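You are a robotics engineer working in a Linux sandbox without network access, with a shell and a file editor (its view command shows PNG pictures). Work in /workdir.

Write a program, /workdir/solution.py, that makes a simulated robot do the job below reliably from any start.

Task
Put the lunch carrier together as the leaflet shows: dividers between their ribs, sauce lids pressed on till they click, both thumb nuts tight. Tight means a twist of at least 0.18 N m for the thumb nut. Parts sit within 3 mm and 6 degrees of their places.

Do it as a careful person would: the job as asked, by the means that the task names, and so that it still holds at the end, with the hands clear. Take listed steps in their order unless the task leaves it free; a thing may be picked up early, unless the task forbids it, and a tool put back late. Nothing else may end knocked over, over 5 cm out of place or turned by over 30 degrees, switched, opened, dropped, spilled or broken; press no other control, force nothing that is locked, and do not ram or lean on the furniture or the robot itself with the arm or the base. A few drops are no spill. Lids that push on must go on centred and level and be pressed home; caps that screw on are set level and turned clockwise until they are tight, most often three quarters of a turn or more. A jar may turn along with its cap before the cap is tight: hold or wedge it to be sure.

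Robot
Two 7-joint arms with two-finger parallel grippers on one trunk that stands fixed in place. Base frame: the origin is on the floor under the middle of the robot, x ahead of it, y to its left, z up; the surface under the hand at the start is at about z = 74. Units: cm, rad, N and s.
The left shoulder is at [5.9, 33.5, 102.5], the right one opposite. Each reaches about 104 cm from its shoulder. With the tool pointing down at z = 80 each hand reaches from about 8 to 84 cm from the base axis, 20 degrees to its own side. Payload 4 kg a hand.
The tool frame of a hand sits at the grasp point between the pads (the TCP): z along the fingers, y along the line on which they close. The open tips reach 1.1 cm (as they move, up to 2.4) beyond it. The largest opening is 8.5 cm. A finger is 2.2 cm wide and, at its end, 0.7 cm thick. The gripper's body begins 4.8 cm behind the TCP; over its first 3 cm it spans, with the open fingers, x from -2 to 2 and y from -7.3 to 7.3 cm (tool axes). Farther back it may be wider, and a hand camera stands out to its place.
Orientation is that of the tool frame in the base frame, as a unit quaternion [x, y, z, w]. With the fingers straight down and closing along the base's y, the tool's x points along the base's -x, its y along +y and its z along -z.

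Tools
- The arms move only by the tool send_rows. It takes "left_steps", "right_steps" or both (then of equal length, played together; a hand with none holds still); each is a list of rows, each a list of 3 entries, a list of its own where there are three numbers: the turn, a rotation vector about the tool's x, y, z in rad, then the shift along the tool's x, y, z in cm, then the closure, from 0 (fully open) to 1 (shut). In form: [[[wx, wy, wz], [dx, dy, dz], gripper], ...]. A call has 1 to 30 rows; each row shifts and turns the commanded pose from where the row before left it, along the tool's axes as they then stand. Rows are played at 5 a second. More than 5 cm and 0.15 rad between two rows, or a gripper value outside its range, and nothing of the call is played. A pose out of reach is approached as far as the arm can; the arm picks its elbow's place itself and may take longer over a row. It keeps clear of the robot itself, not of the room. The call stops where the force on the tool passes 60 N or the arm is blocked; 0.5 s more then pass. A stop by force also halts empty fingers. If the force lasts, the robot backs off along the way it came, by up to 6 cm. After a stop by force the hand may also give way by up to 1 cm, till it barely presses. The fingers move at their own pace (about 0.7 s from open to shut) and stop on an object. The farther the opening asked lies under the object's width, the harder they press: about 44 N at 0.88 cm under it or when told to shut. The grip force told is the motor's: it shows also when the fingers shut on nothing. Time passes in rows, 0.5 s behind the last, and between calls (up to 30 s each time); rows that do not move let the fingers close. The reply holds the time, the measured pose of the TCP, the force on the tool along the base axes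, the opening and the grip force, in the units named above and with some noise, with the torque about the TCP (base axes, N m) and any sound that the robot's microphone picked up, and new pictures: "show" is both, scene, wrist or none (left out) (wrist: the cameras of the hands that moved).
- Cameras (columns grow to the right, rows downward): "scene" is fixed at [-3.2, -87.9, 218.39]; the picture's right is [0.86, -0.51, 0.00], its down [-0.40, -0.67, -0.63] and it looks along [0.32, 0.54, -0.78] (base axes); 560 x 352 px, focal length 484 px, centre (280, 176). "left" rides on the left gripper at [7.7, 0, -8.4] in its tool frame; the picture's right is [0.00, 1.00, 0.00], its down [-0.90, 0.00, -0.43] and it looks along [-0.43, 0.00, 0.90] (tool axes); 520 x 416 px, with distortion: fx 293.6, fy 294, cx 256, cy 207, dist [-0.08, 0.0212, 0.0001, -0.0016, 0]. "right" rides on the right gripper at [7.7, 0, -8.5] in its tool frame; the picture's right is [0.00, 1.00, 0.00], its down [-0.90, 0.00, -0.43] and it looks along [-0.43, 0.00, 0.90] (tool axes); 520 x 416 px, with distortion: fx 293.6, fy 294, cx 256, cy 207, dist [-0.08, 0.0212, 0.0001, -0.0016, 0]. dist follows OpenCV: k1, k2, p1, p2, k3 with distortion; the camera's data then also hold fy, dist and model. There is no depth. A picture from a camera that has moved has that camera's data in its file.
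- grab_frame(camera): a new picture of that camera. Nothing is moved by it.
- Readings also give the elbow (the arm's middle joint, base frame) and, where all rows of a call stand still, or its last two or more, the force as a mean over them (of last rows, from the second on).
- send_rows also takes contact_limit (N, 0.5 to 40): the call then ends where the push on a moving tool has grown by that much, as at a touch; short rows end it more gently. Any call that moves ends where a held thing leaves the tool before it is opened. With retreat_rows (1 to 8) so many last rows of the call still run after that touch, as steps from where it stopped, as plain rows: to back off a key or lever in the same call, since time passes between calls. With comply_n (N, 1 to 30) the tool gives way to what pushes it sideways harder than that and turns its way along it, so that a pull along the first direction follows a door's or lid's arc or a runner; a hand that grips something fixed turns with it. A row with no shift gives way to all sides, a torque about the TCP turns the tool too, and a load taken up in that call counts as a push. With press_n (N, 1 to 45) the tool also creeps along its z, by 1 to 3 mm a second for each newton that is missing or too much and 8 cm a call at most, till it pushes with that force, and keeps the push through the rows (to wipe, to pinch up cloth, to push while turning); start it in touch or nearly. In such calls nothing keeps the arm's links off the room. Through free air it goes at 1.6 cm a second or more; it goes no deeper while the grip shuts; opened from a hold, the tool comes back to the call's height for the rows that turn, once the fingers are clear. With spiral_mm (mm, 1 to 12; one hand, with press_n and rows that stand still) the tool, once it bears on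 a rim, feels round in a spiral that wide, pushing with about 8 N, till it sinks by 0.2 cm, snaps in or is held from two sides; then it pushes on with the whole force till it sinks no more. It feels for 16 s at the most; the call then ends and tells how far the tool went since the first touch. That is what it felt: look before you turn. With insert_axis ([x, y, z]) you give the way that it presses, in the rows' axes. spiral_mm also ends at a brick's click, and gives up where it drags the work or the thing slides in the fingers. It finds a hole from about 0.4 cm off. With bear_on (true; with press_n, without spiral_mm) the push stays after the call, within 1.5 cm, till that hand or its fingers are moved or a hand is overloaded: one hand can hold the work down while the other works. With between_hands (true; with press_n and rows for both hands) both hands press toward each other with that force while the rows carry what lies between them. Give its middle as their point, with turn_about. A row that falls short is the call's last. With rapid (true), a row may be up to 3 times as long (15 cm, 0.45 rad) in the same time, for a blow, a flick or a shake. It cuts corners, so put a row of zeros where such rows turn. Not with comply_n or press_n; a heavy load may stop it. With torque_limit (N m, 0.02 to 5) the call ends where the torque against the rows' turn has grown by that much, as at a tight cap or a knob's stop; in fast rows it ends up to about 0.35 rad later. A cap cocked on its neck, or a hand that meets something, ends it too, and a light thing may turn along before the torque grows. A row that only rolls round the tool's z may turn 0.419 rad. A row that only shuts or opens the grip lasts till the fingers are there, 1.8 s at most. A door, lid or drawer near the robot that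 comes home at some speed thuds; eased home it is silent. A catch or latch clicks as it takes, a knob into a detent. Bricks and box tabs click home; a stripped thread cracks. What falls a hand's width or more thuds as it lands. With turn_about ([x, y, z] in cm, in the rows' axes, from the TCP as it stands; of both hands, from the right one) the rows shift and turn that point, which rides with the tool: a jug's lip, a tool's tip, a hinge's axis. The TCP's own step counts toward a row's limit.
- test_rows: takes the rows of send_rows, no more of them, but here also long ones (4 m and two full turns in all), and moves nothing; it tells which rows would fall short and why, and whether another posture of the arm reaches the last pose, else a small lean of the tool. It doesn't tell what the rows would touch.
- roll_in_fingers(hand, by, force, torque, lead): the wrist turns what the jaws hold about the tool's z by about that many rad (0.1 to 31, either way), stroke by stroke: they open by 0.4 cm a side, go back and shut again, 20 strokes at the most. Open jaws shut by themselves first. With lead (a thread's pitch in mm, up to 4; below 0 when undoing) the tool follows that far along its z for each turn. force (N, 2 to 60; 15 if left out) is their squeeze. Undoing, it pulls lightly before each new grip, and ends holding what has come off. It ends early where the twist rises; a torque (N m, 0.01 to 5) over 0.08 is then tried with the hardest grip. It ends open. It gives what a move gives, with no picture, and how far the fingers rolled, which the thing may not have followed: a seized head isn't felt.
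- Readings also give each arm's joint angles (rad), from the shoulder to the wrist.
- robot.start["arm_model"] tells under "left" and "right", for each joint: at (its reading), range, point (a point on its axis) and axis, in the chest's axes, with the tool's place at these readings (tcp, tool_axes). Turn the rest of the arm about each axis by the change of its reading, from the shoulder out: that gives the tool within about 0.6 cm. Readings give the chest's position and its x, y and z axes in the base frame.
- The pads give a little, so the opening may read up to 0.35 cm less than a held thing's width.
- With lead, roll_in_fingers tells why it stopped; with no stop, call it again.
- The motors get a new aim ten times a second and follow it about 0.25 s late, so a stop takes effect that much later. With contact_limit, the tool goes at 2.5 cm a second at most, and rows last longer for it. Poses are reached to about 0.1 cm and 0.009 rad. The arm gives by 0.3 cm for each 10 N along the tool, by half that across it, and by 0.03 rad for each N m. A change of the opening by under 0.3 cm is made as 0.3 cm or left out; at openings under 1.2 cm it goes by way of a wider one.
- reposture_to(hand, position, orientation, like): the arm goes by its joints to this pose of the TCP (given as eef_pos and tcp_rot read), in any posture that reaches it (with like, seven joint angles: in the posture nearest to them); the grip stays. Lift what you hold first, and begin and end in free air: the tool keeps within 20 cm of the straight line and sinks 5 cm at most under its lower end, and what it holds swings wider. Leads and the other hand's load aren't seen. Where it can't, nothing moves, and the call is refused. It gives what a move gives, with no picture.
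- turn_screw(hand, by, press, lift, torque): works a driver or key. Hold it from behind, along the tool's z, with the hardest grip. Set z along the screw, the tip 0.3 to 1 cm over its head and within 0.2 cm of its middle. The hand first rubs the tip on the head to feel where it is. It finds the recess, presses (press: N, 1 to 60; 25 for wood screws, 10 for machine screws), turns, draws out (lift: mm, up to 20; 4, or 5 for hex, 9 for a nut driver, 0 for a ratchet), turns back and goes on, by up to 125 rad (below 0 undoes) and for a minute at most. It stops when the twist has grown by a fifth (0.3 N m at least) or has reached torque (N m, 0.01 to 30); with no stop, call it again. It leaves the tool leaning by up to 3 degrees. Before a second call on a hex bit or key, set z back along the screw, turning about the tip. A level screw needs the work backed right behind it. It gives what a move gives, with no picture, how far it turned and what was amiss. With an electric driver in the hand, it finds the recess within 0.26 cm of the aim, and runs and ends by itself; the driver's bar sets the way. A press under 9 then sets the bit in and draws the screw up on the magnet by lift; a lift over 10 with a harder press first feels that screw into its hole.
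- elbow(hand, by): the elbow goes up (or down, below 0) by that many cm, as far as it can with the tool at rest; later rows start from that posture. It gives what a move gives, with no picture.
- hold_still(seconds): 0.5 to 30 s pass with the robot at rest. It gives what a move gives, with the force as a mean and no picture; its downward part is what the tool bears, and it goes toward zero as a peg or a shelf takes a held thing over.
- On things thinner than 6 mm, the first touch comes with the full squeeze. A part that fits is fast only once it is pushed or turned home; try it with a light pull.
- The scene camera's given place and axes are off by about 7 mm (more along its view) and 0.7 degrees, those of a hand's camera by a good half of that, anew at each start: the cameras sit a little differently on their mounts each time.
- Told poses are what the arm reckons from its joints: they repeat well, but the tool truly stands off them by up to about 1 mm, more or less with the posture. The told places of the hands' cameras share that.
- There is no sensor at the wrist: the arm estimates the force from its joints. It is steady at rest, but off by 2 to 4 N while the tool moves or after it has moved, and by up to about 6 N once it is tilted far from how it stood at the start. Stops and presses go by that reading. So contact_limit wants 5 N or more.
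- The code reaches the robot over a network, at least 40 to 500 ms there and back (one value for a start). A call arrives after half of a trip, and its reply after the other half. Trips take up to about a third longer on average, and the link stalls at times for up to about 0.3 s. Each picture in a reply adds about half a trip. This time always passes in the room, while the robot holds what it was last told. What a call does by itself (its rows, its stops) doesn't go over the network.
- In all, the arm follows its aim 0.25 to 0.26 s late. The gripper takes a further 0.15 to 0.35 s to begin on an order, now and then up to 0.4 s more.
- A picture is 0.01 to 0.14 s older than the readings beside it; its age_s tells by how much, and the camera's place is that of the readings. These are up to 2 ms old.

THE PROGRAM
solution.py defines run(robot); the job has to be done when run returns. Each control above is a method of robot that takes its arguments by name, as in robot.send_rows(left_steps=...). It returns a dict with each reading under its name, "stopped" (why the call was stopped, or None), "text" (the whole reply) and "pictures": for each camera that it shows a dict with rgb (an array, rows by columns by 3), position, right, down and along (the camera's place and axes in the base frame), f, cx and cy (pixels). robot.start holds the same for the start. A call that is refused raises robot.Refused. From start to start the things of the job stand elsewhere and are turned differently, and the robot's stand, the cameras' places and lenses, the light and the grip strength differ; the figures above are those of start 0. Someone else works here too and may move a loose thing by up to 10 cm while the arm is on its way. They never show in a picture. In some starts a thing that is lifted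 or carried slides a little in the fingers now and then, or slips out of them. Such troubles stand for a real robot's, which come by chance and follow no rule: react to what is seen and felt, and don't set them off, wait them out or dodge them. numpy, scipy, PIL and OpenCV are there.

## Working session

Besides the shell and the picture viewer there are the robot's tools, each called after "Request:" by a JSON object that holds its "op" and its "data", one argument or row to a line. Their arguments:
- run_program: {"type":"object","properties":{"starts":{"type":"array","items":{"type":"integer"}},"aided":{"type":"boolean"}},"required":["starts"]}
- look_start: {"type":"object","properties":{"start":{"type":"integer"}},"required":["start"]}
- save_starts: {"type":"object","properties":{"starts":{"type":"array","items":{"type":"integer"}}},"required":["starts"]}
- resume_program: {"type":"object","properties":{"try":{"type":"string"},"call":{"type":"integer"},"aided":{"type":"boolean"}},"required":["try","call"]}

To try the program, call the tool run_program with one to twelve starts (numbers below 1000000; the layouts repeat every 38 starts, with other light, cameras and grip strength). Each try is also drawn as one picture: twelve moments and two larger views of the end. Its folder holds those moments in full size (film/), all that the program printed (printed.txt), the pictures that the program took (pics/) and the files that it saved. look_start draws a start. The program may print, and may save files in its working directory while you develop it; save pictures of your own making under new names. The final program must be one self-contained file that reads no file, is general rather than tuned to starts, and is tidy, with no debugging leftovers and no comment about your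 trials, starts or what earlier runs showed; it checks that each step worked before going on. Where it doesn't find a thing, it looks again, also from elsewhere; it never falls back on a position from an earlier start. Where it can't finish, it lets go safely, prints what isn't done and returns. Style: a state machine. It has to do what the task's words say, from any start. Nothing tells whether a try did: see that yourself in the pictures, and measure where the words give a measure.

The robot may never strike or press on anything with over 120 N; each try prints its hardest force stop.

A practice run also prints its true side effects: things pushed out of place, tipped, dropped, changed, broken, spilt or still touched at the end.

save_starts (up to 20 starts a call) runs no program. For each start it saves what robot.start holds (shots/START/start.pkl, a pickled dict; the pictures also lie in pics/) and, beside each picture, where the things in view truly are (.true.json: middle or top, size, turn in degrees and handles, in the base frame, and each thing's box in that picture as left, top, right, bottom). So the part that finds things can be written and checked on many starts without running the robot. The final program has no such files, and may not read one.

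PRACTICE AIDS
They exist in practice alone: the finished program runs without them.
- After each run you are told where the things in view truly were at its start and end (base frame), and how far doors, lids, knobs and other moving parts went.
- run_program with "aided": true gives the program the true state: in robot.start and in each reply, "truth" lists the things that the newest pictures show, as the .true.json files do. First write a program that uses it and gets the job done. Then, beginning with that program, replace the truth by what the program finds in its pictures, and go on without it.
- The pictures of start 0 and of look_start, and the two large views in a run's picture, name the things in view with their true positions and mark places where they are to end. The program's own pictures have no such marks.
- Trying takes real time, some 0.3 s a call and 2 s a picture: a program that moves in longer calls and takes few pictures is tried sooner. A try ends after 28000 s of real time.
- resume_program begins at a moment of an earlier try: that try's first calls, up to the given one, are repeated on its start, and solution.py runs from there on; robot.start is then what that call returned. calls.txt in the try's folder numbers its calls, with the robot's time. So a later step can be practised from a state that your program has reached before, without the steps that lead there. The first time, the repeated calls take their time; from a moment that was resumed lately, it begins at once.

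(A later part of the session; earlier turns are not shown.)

Request:
{"op": "run_program", "data": {
  "starts": [200,201,202,203,204,205,206,207,208,209,210,211],
  "aided": false
}}

```text
start 200: the program ran to its end; ended at 1448 s after 666 calls; force stops 0; side effects: none; picture: runs/034_start200/film.png
truly, at the start (base frame, cm): lunch carrier frame middle [70.3, 9.1, 83.8], turned -127.0 degrees; blue enamel pot middle [71.0, 29.5, 77.5], turned -45.0 degrees; steel pot lid middle [72.7, -10.5, 75.6], turned -90.0 degrees; pot divider middle [62.2, -25.0, 76.5], turned -90.0 degrees; white enamel pot middle [52.1, 47.5, 77.5], turned 70.0 degrees; steel pot lid middle [72.7, -25.0, 75.6], turned -90.0 degrees; pot divider middle [56.7, -25.0, 76.5], turned -90.0 degrees; red enamel pot middle [71.0, 44.2, 77.5], turned -45.0 degrees; steel pot lid middle [58.9, -10.5, 75.6], turned -90.0 degrees; yellow sauce cup middle [58.2, 33.0, 76.1], turned -90.0 degrees; orange sauce cup middle [58.2, 25.8, 76.1], turned -90.0 degrees; handle bar middle [48.9, -12.0, 77.2], turned -90.0 degrees; yellow sauce lid middle [50.7, 25.8, 75.4], turned 180.0 degrees; thumb nut middle [51.7, -25.1, 75.6], turned 139.0 degrees; orange sauce lid middle [50.7, 33.0, 75.4], turned 180.0 degrees; thumb nut middle [49.9, -31.9, 75.6], turned -134.0 degrees
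truly, at the end (base frame, cm): lunch carrier frame middle [52.2, 7.6, 83.8], turned -48.0 degrees; blue enamel pot middle [52.2, 7.6, 77.2], turned -48.0 degrees; steel pot lid middle [52.2, 7.7, 90.9], turned -104.0 degrees; white enamel pot middle [52.2, 7.7, 83.0], turned 132.0 degrees; steel pot lid middle [52.3, 7.7, 85.2], turned -61.0 degrees; red enamel pot middle [52.2, 7.7, 88.7], turned -48.0 degrees; steel pot lid middle [52.3, 7.6, 79.4], turned -90.0 degrees; yellow sauce cup middle [53.9, 6.0, 87.7], turned -47.0 degrees; orange sauce cup middle [50.5, 9.5, 87.7], turned -73.0 degrees; handle bar middle [52.3, 7.6, 94.1], turned -48.0 degrees; yellow sauce lid middle [53.9, 5.9, 89.1], turned -125.0 degrees; orange sauce lid middle [50.6, 9.6, 89.2], turned -90.0 degrees; thumb nut middle [56.7, 2.7, 92.9], turned 81.0 degrees; enamel pot board middle [62.7, 37.0, 74.4], turned -90.0 degrees
Setback with the nut: it slipped out of the fingers
The lunch carrier is put together.

start 201: the program ran to its end; ended at 1366 s after 613 calls; force stops 0; side effects: none; picture: runs/034_start201/film.png
truly, at the start (base frame, cm): lunch carrier frame middle [69.3, 9.5, 83.8], turned 155.0 degrees; blue enamel pot middle [71.0, 29.5, 77.5], turned -45.0 degrees; steel pot lid middle [72.7, -10.5, 75.6], turned -90.0 degrees; pot divider middle [62.2, -25.0, 76.5], turned -90.0 degrees; white enamel pot middle [48.8, 47.4, 77.5], turned 86.0 degrees; steel pot lid middle [72.7, -25.0, 75.6], turned -90.0 degrees; pot divider middle [56.7, -25.0, 76.5], turned -90.0 degrees; red enamel pot middle [71.0, 44.2, 77.5], turned -45.0 degrees; steel pot lid middle [58.9, -10.5, 75.6], turned -90.0 degrees; yellow sauce cup middle [58.2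, 33.0, 76.1], turned -90.0 degrees; orange sauce cup middle [51.6, 12.1, 75.3], turned -138.0 degrees; handle bar middle [63.5, -36.4, 76.4], turned 2.0 degrees; yellow sauce lid middle [50.7, 25.8, 75.4], turned 180.0 degrees; thumb nut middle [49.7, -24.5, 75.6], turned 180.0 degrees; orange sauce lid middle [50.7, 33.0, 75.4], turned 180.0 degrees; thumb nut middle [49.7, -30.3, 75.6], turned 180.0 degrees
truly, at the end (base frame, cm): lunch carrier frame middle [51.9, 8.2, 83.8], turned 133.0 degrees; blue enamel pot middle [51.8, 8.2, 77.2], turned -47.0 degrees; steel pot lid middle [52.0, 8.2, 90.9], turned -104.0 degrees; white enamel pot middle [51.9, 8.2, 83.0], turned 133.0 degrees; steel pot lid middle [51.9, 8.2, 85.2], turned -74.0 degrees; red enamel pot middle [51.9, 8.3, 88.7], turned -47.0 degrees; steel pot lid middle [51.8, 8.2, 79.4], turned -92.0 degrees; yellow sauce cup middle [53.6, 6.5, 87.7], turned -49.0 degrees; orange sauce cup middle [50.3, 10.0, 87.7], turned -154.0 degrees; handle bar middle [51.9, 8.2, 94.1], turned -47.0 degrees; yellow sauce lid middle [53.6, 6.5, 89.1], turned -123.0 degrees; thumb nut middle [47.4, 13.0, 92.9], turned -159.0 degrees; orange sauce lid middle [50.3, 10.0, 89.2], turned -89.0 degrees; enamel pot board middle [62.7, 37.0, 74.4], turned -90.0 degrees
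The lunch carrier is put together.

start 202: the program ran to its end; ended at 1439 s after 663 calls; force stops 0; side effects: none; picture: runs/034_start202/film.png
truly, at the start (base frame, cm): lunch carrier frame middle [65.8, 5.3, 83.8], turned -10.0 degrees; blue enamel pot middle [70.3, 30.0, 77.5], turned -43.0 degrees; steel pot lid middle [72.7, -12.4, 75.6], turned -92.0 degrees; pot divider middle [61.8, -26.6, 76.5], turned -92.0 degrees; white enamel pot middle [53.3, 44.2, 77.5], turned -43.0 degrees; steel pot lid middle [72.3, -26.9, 75.6], turned -92.0 degrees; pot divider middle [56.3, -26.4, 76.5], turned -92.0 degrees; red enamel pot middle [69.9, 44.7, 77.5], turned -43.0 degrees; steel pot lid middle [58.9, -12.0, 75.6], turned -92.0 degrees; yellow sauce cup middle [57.4, 33.2, 76.1], turned -88.0 degrees; orange sauce cup middle [51.8, 12.7, 75.3], turned 33.0 degrees; handle bar middle [48.9, -13.2, 77.2], turned -92.0 degrees; yellow sauce lid middle [50.1, 25.7, 75.4], turned -178.0 degrees; thumb nut middle [49.3, -25.7, 75.6], turned 178.0 degrees; orange sauce lid middle [49.9, 32.9, 75.4], turned -178.0 degrees; thumb nut middle [49.2, -31.5, 75.6], turned 178.0 degrees
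truly, at the end (base frame, cm): lunch carrier frame middle [53.2, 6.9, 83.8], turned -49.0 degrees; blue enamel pot middle [53.2, 6.9, 77.2], turned -49.0 degrees; steel pot lid middle [53.3, 6.9, 90.9], turned -108.0 degrees; white enamel pot middle [53.2, 7.0, 83.0], turned -49.0 degrees; steel pot lid middle [53.1, 7.0, 85.2], turned -63.0 degrees; red enamel pot middle [53.3, 6.9, 88.7], turned -49.0 degrees; steel pot lid middle [53.2, 6.9, 79.4], turned -84.0 degrees; yellow sauce cup middle [54.9, 5.1, 87.7], turned -57.0 degrees; orange sauce cup middle [51.7, 8.8, 87.7], turned 48.0 degrees; handle bar middle [53.2, 7.0, 94.1], turned -50.0 degrees; yellow sauce lid middle [54.9, 5.1, 89.1], turned -119.0 degrees; thumb nut middle [48.9, 11.9, 92.9], turned -154.0 degrees; orange sauce lid middle [51.7, 8.8, 89.1], turned -86.0 degrees; enamel pot board middle [61.8, 37.3, 74.4], turned -88.0 degrees
The lunch carrier is put together.

start 203: the program ran to its end; ended at 1332 s after 621 calls; force stops 0; side effects: none; picture: runs/034_start203/film.png
truly, at the start (base frame, cm): lunch carrier frame middle [74.7, 3.4, 83.8], turned -100.0 degrees; blue enamel pot middle [75.4, 24.7, 77.5], turned -48.0 degrees; steel pot lid middle [77.7, -15.5, 75.6], turned -90.0 degrees; pot divider middle [67.2, -30.0, 76.5], turned -90.0 degrees; white enamel pot middle [56.0, 45.6, 77.5], turned -92.0 degrees; steel pot lid middle [78.9, -31.7, 75.6], turned 148.0 degrees; pot divider middle [61.7, -30.0, 76.5], turned -90.0 degrees; red enamel pot middle [76.0, 39.4, 77.5], turned -48.0 degrees; steel pot lid middle [63.9, -15.5, 75.6], turned -90.0 degrees; yellow sauce cup middle [62.8, 28.8, 76.1], turned -93.0 degrees; orange sauce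 cup middle [62.4, 21.6, 76.1], turned -93.0 degrees; handle bar middle [53.9, -17.0, 77.2], turned -90.0 degrees; yellow sauce lid middle [55.0, 21.9, 75.4], turned 177.0 degrees; thumb nut middle [54.7, -29.5, 75.6], turned 180.0 degrees; orange sauce lid middle [54.7, 30.6, 75.4], turned -112.0 degrees; thumb nut middle [56.3, -36.2, 75.6], turned -91.0 degrees
truly, at the end (base frame, cm): lunch carrier frame middle [56.9, 1.9, 83.8], turned -50.0 degrees; blue enamel pot middle [56.8, 2.0, 77.2], turned -51.0 degrees; steel pot lid middle [56.9, 2.0, 90.9], turned -80.0 degrees; white enamel pot middle [56.9, 2.0, 83.0], turned -50.0 degrees; steel pot lid middle [56.9, 2.0, 85.2], turned 141.0 degrees; red enamel pot middle [56.8, 1.9, 88.7], turned -50.0 degrees; steel pot lid middle [56.8, 2.0, 79.4], turned -96.0 degrees; yellow sauce cup middle [58.4, 0.1, 87.7], turned -63.0 degrees; orange sauce cup middle [55.3, 3.8, 87.7], turned -83.0 degrees; handle bar middle [56.8, 2.0, 94.1], turned -51.0 degrees; yellow sauce lid middle [58.5, 0.1, 89.1], turned -131.0 degrees; orange sauce lid middle [55.3, 3.8, 89.1], turned -27.0 degrees; enamel pot board middle [67.4, 32.6, 74.4], turned -93.0 degrees
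Setback with the yellow cup: it has been moved
The lunch carrier is put together.

start 204: the program ran to its end; ended at 1411 s after 646 calls; force stops 0; side effects: none; picture: runs/034_start204/film.png
truly, at the start (base frame, cm): lunch carrier frame middle [69.8, 6.0, 83.8], turned 18.0 degrees; blue enamel pot middle [71.7, 30.2, 77.5], turned -48.0 degrees; steel pot lid middle [73.3, -12.0, 75.6], turned -91.0 degrees; pot divider middle [62.4, -26.3, 76.5], turned -91.0 degrees; white enamel pot middle [52.7, 48.6, 77.5], turned 59.0 degrees; steel pot lid middle [72.9, -26.5, 75.6], turned -91.0 degrees; pot divider middle [56.9, -26.2, 76.5], turned -91.0 degrees; red enamel pot middle [72.4, 44.9, 77.5], turned -48.0 degrees; steel pot lid middle [59.5, -11.7, 75.6], turned -91.0 degrees; yellow sauce cup middle [56.9, 33.4, 76.1], turned -91.0 degrees; orange sauce cup middle [58.7, 27.1, 76.1], turned -93.0 degrees; handle bar middle [49.4, -13.0, 77.2], turned -91.0 degrees; yellow sauce lid middle [50.5, 26.1, 75.4], turned -148.0 degrees; thumb nut middle [50.0, -25.5, 75.6], turned 179.0 degrees; orange sauce lid middle [51.6, 34.7, 75.4], turned 177.0 degrees; thumb nut middle [49.8, -31.3, 75.6], turned 179.0 degrees
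truly, at the end (base frame, cm): lunch carrier frame middle [53.2, 7.0, 83.8], turned -47.0 degrees; blue enamel pot middle [53.1, 7.0, 77.2], turned -46.0 degrees; white enamel pot middle [53.1, 7.0, 83.0], turned 133.0 degrees; steel pot lid middle [53.1, 7.1, 85.2], turned -60.0 degrees; red enamel pot middle [53.2, 6.9, 88.7], turned -46.0 degrees; steel pot lid middle [53.2, 7.0, 79.4], turned -90.0 degrees; yellow sauce cup middle [54.8, 5.2, 87.7], turned -106.0 degrees; orange sauce cup middle [51.4, 8.7, 87.7], turned -84.0 degrees; handle bar middle [53.2, 6.9, 94.1], turned -47.0 degrees; yellow sauce lid middle [54.8, 5.2, 89.1], turned -91.0 degrees; orange sauce lid middle [51.4, 8.7, 89.1], turned -101.0 degrees; enamel pot board middle [63.8, 38.1, 74.4], turned -93.0 degrees
The lunch carrier is put together.

start 205: the program ran to its end; ended at 1505 s after 686 calls; force stops 0; side effects: none; picture: runs/034_start205/film.png
truly, at the start (base frame, cm): lunch carrier frame middle [68.8, 9.8, 83.8], turned 180.0 degrees; blue enamel pot middle [69.9, 29.7, 77.5], turned -47.0 degrees; steel pot lid middle [72.7, -10.5, 75.6], turned -90.0 degrees; pot divider middle [62.2, -25.0, 76.5], turned -90.0 degrees; white enamel pot middle [49.5, 46.4, 77.5], turned 5.0 degrees; steel pot lid middle [72.7, -25.0, 75.6], turned -90.0 degrees; pot divider middle [56.7, -25.0, 76.5], turned -90.0 degrees; red enamel pot middle [70.3, 44.4, 77.5], turned -47.0 degrees; steel pot lid middle [58.9, -10.5, 75.6], turned -90.0 degrees; yellow sauce cup middle [57.2, 33.6, 76.1], turned -92.0 degrees; orange sauce cup middle [57.0, 26.4, 76.1], turned -92.0 degrees; handle bar middle [56.9, -37.3, 76.4], turned -167.0 degrees; yellow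 sauce lid middle [49.5, 26.6, 75.4], turned 178.0 degrees; thumb nut middle [51.4, -24.7, 75.6], turned 126.0 degrees; orange sauce lid middle [49.7, 33.8, 75.4], turned 178.0 degrees; thumb nut middle [49.7, -30.3, 75.6], turned 180.0 degrees
truly, at the end (base frame, cm): lunch carrier frame middle [51.7, 7.8, 83.8], turned 132.0 degrees; blue enamel pot middle [51.6, 7.8, 77.2], turned -48.0 degrees; steel pot lid middle [51.6, 7.8, 90.9], turned -111.0 degrees; white enamel pot middle [51.6, 7.9, 83.0], turned -48.0 degrees; steel pot lid middle [51.7, 7.9, 85.2], turned -63.0 degrees; red enamel pot middle [51.6, 7.8, 88.7], turned -48.0 degrees; steel pot lid middle [51.6, 7.8, 79.4], turned -82.0 degrees; yellow sauce cup middle [53.2, 6.0, 87.7], turned -86.0 degrees; orange sauce cup middle [49.9, 9.6, 87.7], turned -82.0 degrees; handle bar middle [51.6, 7.9, 94.1], turned 131.0 degrees; yellow sauce lid middle [53.2, 6.0, 89.1], turned -136.0 degrees; thumb nut middle [56.1, 2.9, 92.9], turned -54.0 degrees; orange sauce lid middle [49.9, 9.6, 89.2], turned -32.0 degrees; thumb nut middle [47.3, 12.7, 92.9], turned -148.0 degrees; enamel pot board middle [61.8, 37.4, 74.4], turned -92.0 degrees
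Setback with the divider: it slipped out of the fingers
Setback with the orange cap: it slipped out of the fingers
Setback with the nut: it has been moved
The lunch carrier is put together.

start 206: the program ran to its end; ended at 1426 s after 640 calls; force stops 0; side effects: none; picture: runs/034_start206/film.png
truly, at the start (base frame, cm): lunch carrier frame middle [68.9, 7.1, 83.8], turned -17.0 degrees; blue enamel pot middle [71.0, 29.5, 77.5], turned -45.0 degrees; steel pot lid middle [72.7, -10.5, 75.6], turned -90.0 degrees; pot divider middle [62.2, -25.0, 76.5], turned -90.0 degrees; white enamel pot middle [54.4, 44.2, 77.5], turned -45.0 degrees; steel pot lid middle [72.7, -25.0, 75.6], turned -90.0 degrees; pot divider middle [56.7, -25.0, 76.5], turned -90.0 degrees; red enamel pot middle [71.0, 44.2, 77.5], turned -45.0 degrees; steel pot lid middle [58.9, -10.5, 75.6], turned -90.0 degrees; yellow sauce cup middle [58.2, 33.0, 76.1], turned -90.0 degrees; orange sauce cup middle [51.0, 8.2, 75.3], turned 74.0 degrees; handle bar middle [48.9, -12.0, 77.2], turned -90.0 degrees; yellow sauce lid middle [50.7, 25.8, 75.4], turned 180.0 degrees; thumb nut middle [49.7, -24.5, 75.6], turned 180.0 degrees; orange sauce lid middle [50.7, 33.0, 75.4], turned 180.0 degrees; thumb nut middle [49.7, -30.3, 75.6], turned 180.0 degrees
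truly, at the end (base frame, cm): lunch carrier frame middle [52.0, 8.2, 83.8], turned -47.0 degrees; blue enamel pot middle [52.0, 8.2, 77.2], turned -47.0 degrees; steel pot lid middle [52.1, 8.1, 90.9], turned -77.0 degrees; white enamel pot middle [52.0, 8.2, 83.0], turned -47.0 degrees; steel pot lid middle [52.0, 8.3, 85.2], turned -66.0 degrees; red enamel pot middle [52.0, 8.2, 88.7], turned -47.0 degrees; steel pot lid middle [52.1, 8.2, 79.4], turned -80.0 degrees; yellow sauce cup middle [53.6, 6.4, 87.7], turned -77.0 degrees; orange sauce cup middle [50.3, 10.0, 87.7], turned 94.0 degrees; handle bar middle [52.0, 8.2, 94.1], turned -48.0 degrees; yellow sauce lid middle [53.6, 6.4, 89.1], turned -121.0 degrees; thumb nut middle [47.6, 13.0, 92.9], turned -151.0 degrees; orange sauce lid middle [50.4, 10.0, 89.2], turned -92.0 degrees; thumb nut middle [56.5, 3.3, 92.9], turned 31.0 degrees; enamel pot board middle [62.7, 37.0, 74.4], turned -90.0 degrees
The lunch carrier is put together.

start 207: the program ran to its end; ended at 1483 s after 679 calls; force stops 0; side effects: none; picture: runs/034_start207/film.png
truly, at the start (base frame, cm): lunch carrier frame middle [70.6, 15.1, 83.8], turned -25.0 degrees; blue enamel pot middle [70.5, 31.1, 77.5], turned -177.0 degrees; steel pot lid middle [73.6, -7.2, 75.6], turned -95.0 degrees; pot divider middle [62.0, -20.8, 76.5], turned -95.0 degrees; white enamel pot middle [50.2, 56.8, 77.5], turned -40.0 degrees; steel pot lid middle [72.5, -20.8, 75.6], turned -104.0 degrees; pot divider middle [56.5, -20.3, 76.5], turned -95.0 degrees; red enamel pot middle [71.7, 49.7, 77.5], turned -49.0 degrees; steel pot lid middle [59.9, -6.1, 75.6], turned -95.0 degrees; yellow sauce cup middle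 [58.1, 39.4, 76.1], turned -94.0 degrees; orange sauce cup middle [57.6, 32.2, 76.1], turned -94.0 degrees; handle bar middle [49.8, -6.8, 77.2], turned -95.0 degrees; yellow sauce lid middle [48.5, 33.7, 75.4], turned -58.0 degrees; thumb nut middle [49.9, -17.5, 75.6], turned -105.0 degrees; orange sauce lid middle [50.7, 39.9, 75.4], turned 176.0 degrees; thumb nut middle [49.1, -25.1, 75.6], turned 175.0 degrees
truly, at the end (base frame, cm): lunch carrier frame middle [49.5, 11.0, 83.8], turned -46.0 degrees; blue enamel pot middle [49.5, 11.0, 77.2], turned 135.0 degrees; steel pot lid middle [49.5, 11.0, 90.9], turned -92.0 degrees; white enamel pot middle [49.5, 11.0, 83.0], turned -46.0 degrees; steel pot lid middle [49.5, 11.1, 85.2], turned -77.0 degrees; red enamel pot middle [49.5, 11.0, 88.7], turned -46.0 degrees; steel pot lid middle [49.5, 11.0, 79.4], turned -80.0 degrees; yellow sauce cup middle [51.3, 9.3, 87.7], turned -68.0 degrees; orange sauce cup middle [47.9, 12.8, 87.7], turned -75.0 degrees; handle bar middle [49.6, 10.9, 94.1], turned -46.0 degrees; yellow sauce lid middle [51.3, 9.3, 89.1], turned 29.0 degrees; thumb nut middle [44.9, 15.7, 92.9], turned -59.0 degrees; orange sauce lid middle [47.9, 12.8, 89.1], turned -91.0 degrees; thumb nut middle [54.1, 6.2, 92.9], turned 12.0 degrees; enamel pot board middle [62.9, 43.1, 74.4], turned -94.0 degrees
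Setback with the divider: it has moved in the fingers
The lunch carrier is put together.

start 208: the program ran to its end; ended at 1388 s after 638 calls; force stops 0; side effects: none; picture: runs/034_start208/film.png
truly, at the start (base frame, cm): lunch carrier frame middle [69.0, 9.3, 83.8], turned -24.0 degrees; blue enamel pot middle [71.0, 29.5, 77.5], turned -45.0 degrees; steel pot lid middle [72.8, -13.2, 75.6], turned -11.0 degrees; pot divider middle [62.5, -26.8, 76.5], turned -91.0 degrees; white enamel pot middle [54.4, 44.2, 77.5], turned -45.0 degrees; steel pot lid middle [73.0, -26.9, 75.6], turned -91.0 degrees; pot divider middle [57.0, -26.7, 76.5], turned -91.0 degrees; red enamel pot middle [71.0, 44.2, 77.5], turned -45.0 degrees; steel pot lid middle [59.4, -12.2, 75.6], turned -91.0 degrees; yellow sauce cup middle [58.2, 33.0, 76.1], turned -90.0 degrees; orange sauce cup middle [50.9, 20.2, 75.7], turned 82.0 degrees; handle bar middle [49.4, -13.6, 77.2], turned -91.0 degrees; yellow sauce lid middle [50.7, 25.8, 75.4], turned 180.0 degrees; thumb nut middle [51.3, -24.5, 75.6], turned -145.0 degrees; orange sauce lid middle [50.7, 33.0, 75.4], turned 180.0 degrees; thumb nut middle [50.3, -29.5, 75.6], turned 28.0 degrees
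truly, at the end (base frame, cm): lunch carrier frame middle [52.9, 7.1, 83.8], turned -48.0 degrees; blue enamel pot middle [52.9, 7.1, 77.2], turned -49.0 degrees; steel pot lid middle [52.9, 7.2, 90.9], turned -27.0 degrees; white enamel pot middle [52.9, 7.1, 83.0], turned -48.0 degrees; steel pot lid middle [52.9, 7.1, 85.2], turned -64.0 degrees; red enamel pot middle [52.8, 7.1, 88.7], turned -48.0 degrees; steel pot lid middle [52.9, 7.1, 79.4], turned -95.0 degrees; yellow sauce cup middle [54.5, 5.4, 87.7], turned -49.0 degrees; orange sauce cup middle [51.2, 8.9, 87.7], turned -46.0 degrees; handle bar middle [52.9, 7.1, 94.1], turned -49.0 degrees; yellow sauce lid middle [54.5, 5.4, 89.1], turned -120.0 degrees; orange sauce lid middle [51.2, 8.9, 89.2], turned -90.0 degrees; thumb nut middle [57.2, 2.1, 92.9], turned -117.0 degrees; enamel pot board middle [62.7, 37.0, 74.4], turned -90.0 degrees
Setback with the blue pot: it has been moved
The lunch carrier is put together.

start 209: the program ran to its end; ended at 1379 s after 680 calls; force stops 0; side effects: none; picture: runs/034_start209/film.png
truly, at the start (base frame, cm): lunch carrier frame middle [71.2, 9.1, 83.8], turned 10.0 degrees; blue enamel pot middle [71.3, 28.1, 77.5], turned -11.0 degrees; steel pot lid middle [74.3, -11.3, 75.6], turned -90.0 degrees; pot divider middle [63.7, -25.7, 76.5], turned -90.0 degrees; white enamel pot middle [48.4, 49.2, 77.5], turned 8.0 degrees; steel pot lid middle [74.2, -25.8, 75.6], turned -90.0 degrees; pot divider middle [58.2, -25.6, 76.5], turned -90.0 degrees; red enamel pot middle [76.3, 45.5, 77.5], turned -177.0 degrees; steel pot lid middle [59.8, -13.0, 75.6], turned -84.0 degrees; yellow sauce cup middle [57.5, 34.7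, 76.1], turned -87.0 degrees; orange sauce cup middle [52.8, 11.5, 75.3], turned 130.0 degrees; handle bar middle [49.0, -11.1, 77.2], turned -109.0 degrees; yellow sauce lid middle [50.3, 27.2, 75.4], turned -177.0 degrees; thumb nut middle [51.4, -23.9, 75.6], turned -89.0 degrees; orange sauce lid middle [50.0, 34.4, 75.4], turned -177.0 degrees; thumb nut middle [51.2, -30.9, 75.6], turned 180.0 degrees
truly, at the end (base frame, cm): lunch carrier frame middle [52.1, 6.8, 83.8], turned -47.0 degrees; blue enamel pot middle [52.0, 6.8, 77.2], turned -47.0 degrees; steel pot lid middle [52.0, 6.9, 90.9], turned -78.0 degrees; white enamel pot middle [52.1, 6.8, 83.0], turned -47.0 degrees; steel pot lid middle [52.1, 6.8, 85.2], turned -63.0 degrees; red enamel pot middle [52.0, 6.9, 88.7], turned 133.0 degrees; steel pot lid middle [52.0, 6.8, 79.4], turned -87.0 degrees; yellow sauce cup middle [50.4, 8.7, 87.7], turned -104.0 degrees; orange sauce cup middle [53.7, 5.1, 87.7], turned -171.0 degrees; handle bar middle [52.1, 6.8, 94.1], turned -47.0 degrees; yellow sauce lid middle [50.4, 8.7, 89.1], turned -93.0 degrees; thumb nut middle [56.5, 2.0, 92.9], turned 125.0 degrees; orange sauce lid middle [53.7, 5.1, 89.1], turned -112.0 degrees; enamel pot board middle [61.8, 39.0, 74.4], turned -87.0 degrees
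The lunch carrier is put together.

start 210: the program ran to its end; ended at 1474 s after 473 calls; force stops 0; side effects: none; picture: runs/034_start210/film.png
truly, at the start (base frame, cm): lunch carrier frame middle [71.1, 9.0, 83.8], turned -58.0 degrees; blue enamel pot middle [70.2, 29.9, 77.5], turned -46.0 degrees; steel pot lid middle [72.7, -10.5, 75.6], turned -90.0 degrees; pot divider middle [62.2, -25.0, 76.5], turned -90.0 degrees; white enamel pot middle [49.9, 49.5, 77.5], turned -124.0 degrees; steel pot lid middle [73.1, -23.4, 75.6], turned 101.0 degrees; pot divider middle [56.7, -25.0, 76.5], turned -90.0 degrees; red enamel pot middle [70.5, 44.6, 77.5], turned -46.0 degrees; steel pot lid middle [58.9, -10.5, 75.6], turned -90.0 degrees; yellow sauce cup middle [56.9, 36.7, 76.1], turned -3.0 degrees; orange sauce cup middle [52.4, 5.1, 75.3], turned 35.0 degrees; handle bar middle [62.0, -35.4, 76.4], turned -2.0 degrees; yellow sauce lid middle [49.9, 26.5, 75.4], turned 179.0 degrees; thumb nut middle [49.7, -24.5, 75.6], turned 180.0 degrees; orange sauce lid middle [50.0, 33.7, 75.4], turned 179.0 degrees; thumb nut middle [49.7, -30.3, 75.6], turned 180.0 degrees
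truly, at the end (base frame, cm): lunch carrier frame middle [52.0, 8.2, 83.8], turned -43.0 degrees; blue enamel pot middle [52.0, 8.2, 77.2], turned -43.0 degrees; steel pot lid middle [72.7, -10.5, 75.6], turned -90.0 degrees; white enamel pot middle [52.0, 8.2, 83.0], turned -44.0 degrees; steel pot lid middle [52.1, 8.2, 85.2], turned 132.0 degrees; red enamel pot middle [52.0, 8.2, 88.7], turned -43.0 degrees; steel pot lid middle [52.1, 8.2, 79.4], turned -76.0 degrees; yellow sauce cup middle [53.8, 6.6, 87.7], turned 6.0 degrees; orange sauce cup middle [50.2, 9.9, 87.7], turned 68.0 degrees; handle bar middle [62.0, -35.4, 76.4], turned -2.0 degrees; yellow sauce lid middle [53.8, 6.7, 89.2], turned -124.0 degrees; thumb nut middle [49.7, -24.5, 75.6], turned 180.0 degrees; orange sauce lid middle [50.0, 33.7, 75.4], turned 179.0 degrees; thumb nut middle [49.7, -30.3, 75.6], turned 180.0 degrees; enamel pot board middle [62.0, 37.5, 74.4], turned -91.0 degrees
Setback with the divider: it has moved in the fingers
Setback with the divider: it does not go in
Setback with the divider: it cannot be seated as it is held
Setback with the red pot: it has been moved
Setback with the yellow cap: it slipped out of the fingers
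Setback with the yellow cap: there is no way to take it to its place
Setback with the yellow cap: there is no way to take it to its place
Setback with the yellow cap: there is no way to take it to its place
Setback with the yellow cap: there is no way to take it to its place
Setback with the yellow cap: there is no way to take it to its place
Setback with the yellow cap: there is no way to take it to its place
Setback with the yellow cap: there is no way to take it to its place
Setback with the yellow cap: there is no way to take it to its place
Setback with the yellow cap: there is no way to take it to its place
Setback with the yellow cap: there is no way to take it to its place
Setback with the yellow cap: there is no way to take it to its place
Not done: yellow cap, orange cap, lid, bar, nut, nut, tightening the nuts

start 211: the program ran to its end; ended at 1423 s after 659 calls; force stops 0; side effects: none; picture: runs/034_start211/film.png
truly, at the start (base frame, cm): lunch carrier frame middle [64.2, 7.9, 83.8], turned -44.0 degrees; blue enamel pot middle [71.0, 29.5, 77.5], turned -45.0 degrees; steel pot lid middle [73.6, -11.3, 75.6], turned -87.0 degrees; pot divider middle [63.9, -26.4, 76.5], turned -87.0 degrees; white enamel pot middle [54.4, 44.2, 77.5], turned -45.0 degrees; steel pot lid middle [74.4, -25.8, 75.6], turned -87.0 degrees; pot divider middle [58.4, -26.7, 76.5], turned -87.0 degrees; red enamel pot middle [71.0, 44.2, 77.5], turned -45.0 degrees; steel pot lid middle [59.8, -12.1, 75.6], turned -87.0 degrees; yellow sauce cup middle [58.2, 33.0, 76.1], turned -90.0 degrees; orange sauce cup middle [58.2, 25.8, 76.1], turned -90.0 degrees; handle bar middle [49.9, -14.1, 77.2], turned -87.0 degrees; yellow sauce lid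 middle [49.9, 25.1, 75.4], turned -76.0 degrees; thumb nut middle [51.4, -26.5, 75.6], turned -177.0 degrees; orange sauce lid middle [50.7, 33.0, 75.4], turned 180.0 degrees; thumb nut middle [51.3, -31.2, 75.6], turned 36.0 degrees
truly, at the end (base frame, cm): lunch carrier frame middle [53.0, 6.8, 83.8], turned -48.0 degrees; blue enamel pot middle [53.0, 6.8, 77.2], turned -47.0 degrees; white enamel pot middle [52.9, 6.9, 83.0], turned -47.0 degrees; steel pot lid middle [52.9, 7.0, 85.2], turned -60.0 degrees; red enamel pot middle [53.0, 6.8, 88.7], turned -47.0 degrees; steel pot lid middle [53.0, 6.8, 79.4], turned -89.0 degrees; yellow sauce cup middle [54.6, 5.0, 87.7], turned -48.0 degrees; orange sauce cup middle [51.4, 8.6, 87.7], turned -165.0 degrees; yellow sauce lid middle [54.6, 5.0, 89.1], turned -15.0 degrees; orange sauce lid middle [51.4, 8.6, 89.2], turned -95.0 degrees; enamel pot board middle [62.7, 37.0, 74.4], turned -90.0 degrees
Setback with the lid: it has been moved
The lunch carrier is put together.
```

```bash
cd /workdir && ls runs/034_start210 runs/034_start210/film && ls runs/034_start210/pics | tail -70 && cat runs/034_start210/printed.txt | head -30
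```

```text
runs/034_start210:
calls.txt
film
film.png
pics
printed.txt
solution.py

runs/034_start210/film:
00_0s.png
01_46s.png
02_101s.png
03_159s.png
04_239s.png
05_334s.png
06_463s.png
07_645s.png
08_845s.png
09_1041s.png
10_1276s.png
11_1474s.png
445_left.json
445_left.png
447_left.json
447_left.png
457_left.json
457_left.png
459_left.json
459_left.png
462_left.json
462_left.png
464_left.json
464_left.png
466_left.json
466_left.png
469_left.json
469_left.png
471_left.json
471_left.png
473_left.json
473_left.png
476_left.json
476_left.png
478_left.json
478_left.png
480_left.json
480_left.png
482_left.json
482_left.png
485_left.json
485_left.png
487_left.json
487_left.png
489_left.json
489_left.png
491_left.json
491_left.png
493_left.json
493_left.png
496_left.json
496_left.png
498_left.json
498_left.png
500_left.json
500_left.png
502_left.json
502_left.png
505_left.json
505_left.png
507_left.json
507_left.png
509_left.json
509_left.png
511_left.json
511_left.png
513_left.json
513_left.png
515_left.json
515_left.png
518_left.json
518_left.png
520_left.json
520_left.png
522_left.json
522_left.png
524_left.json
524_left.png
526_left.json
526_left.png
528_left.json
528_left.png
Setback with the divider: it has moved in the fingers
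Setback with the divider: it does not go in
Setback with the divider: it cannot be seated as it is held
Setback with the red pot: it has been moved
Setback with the yellow cap: it slipped out of the fingers
Setback with the yellow cap: there is no way to take it to its place
Setback with the yellow cap: there is no way to take it to its place
Setback with the yellow cap: there is no way to take it to its place
Setback with the yellow cap: there is no way to take it to its place
Setback with the yellow cap: there is no way to take it to its place
Setback with the yellow cap: there is no way to take it to its place
Setback with the yellow cap: there is no way to take it to its place
Setback with the yellow cap: there is no way to take it to its place
Setback with the yellow cap: there is no way to take it to its place
Setback with the yellow cap: there is no way to take it to its place
Setback with the yellow cap: there is no way to take it to its place
Not done: yellow cap, orange cap, lid, bar, nut, nut, tightening the nuts
```

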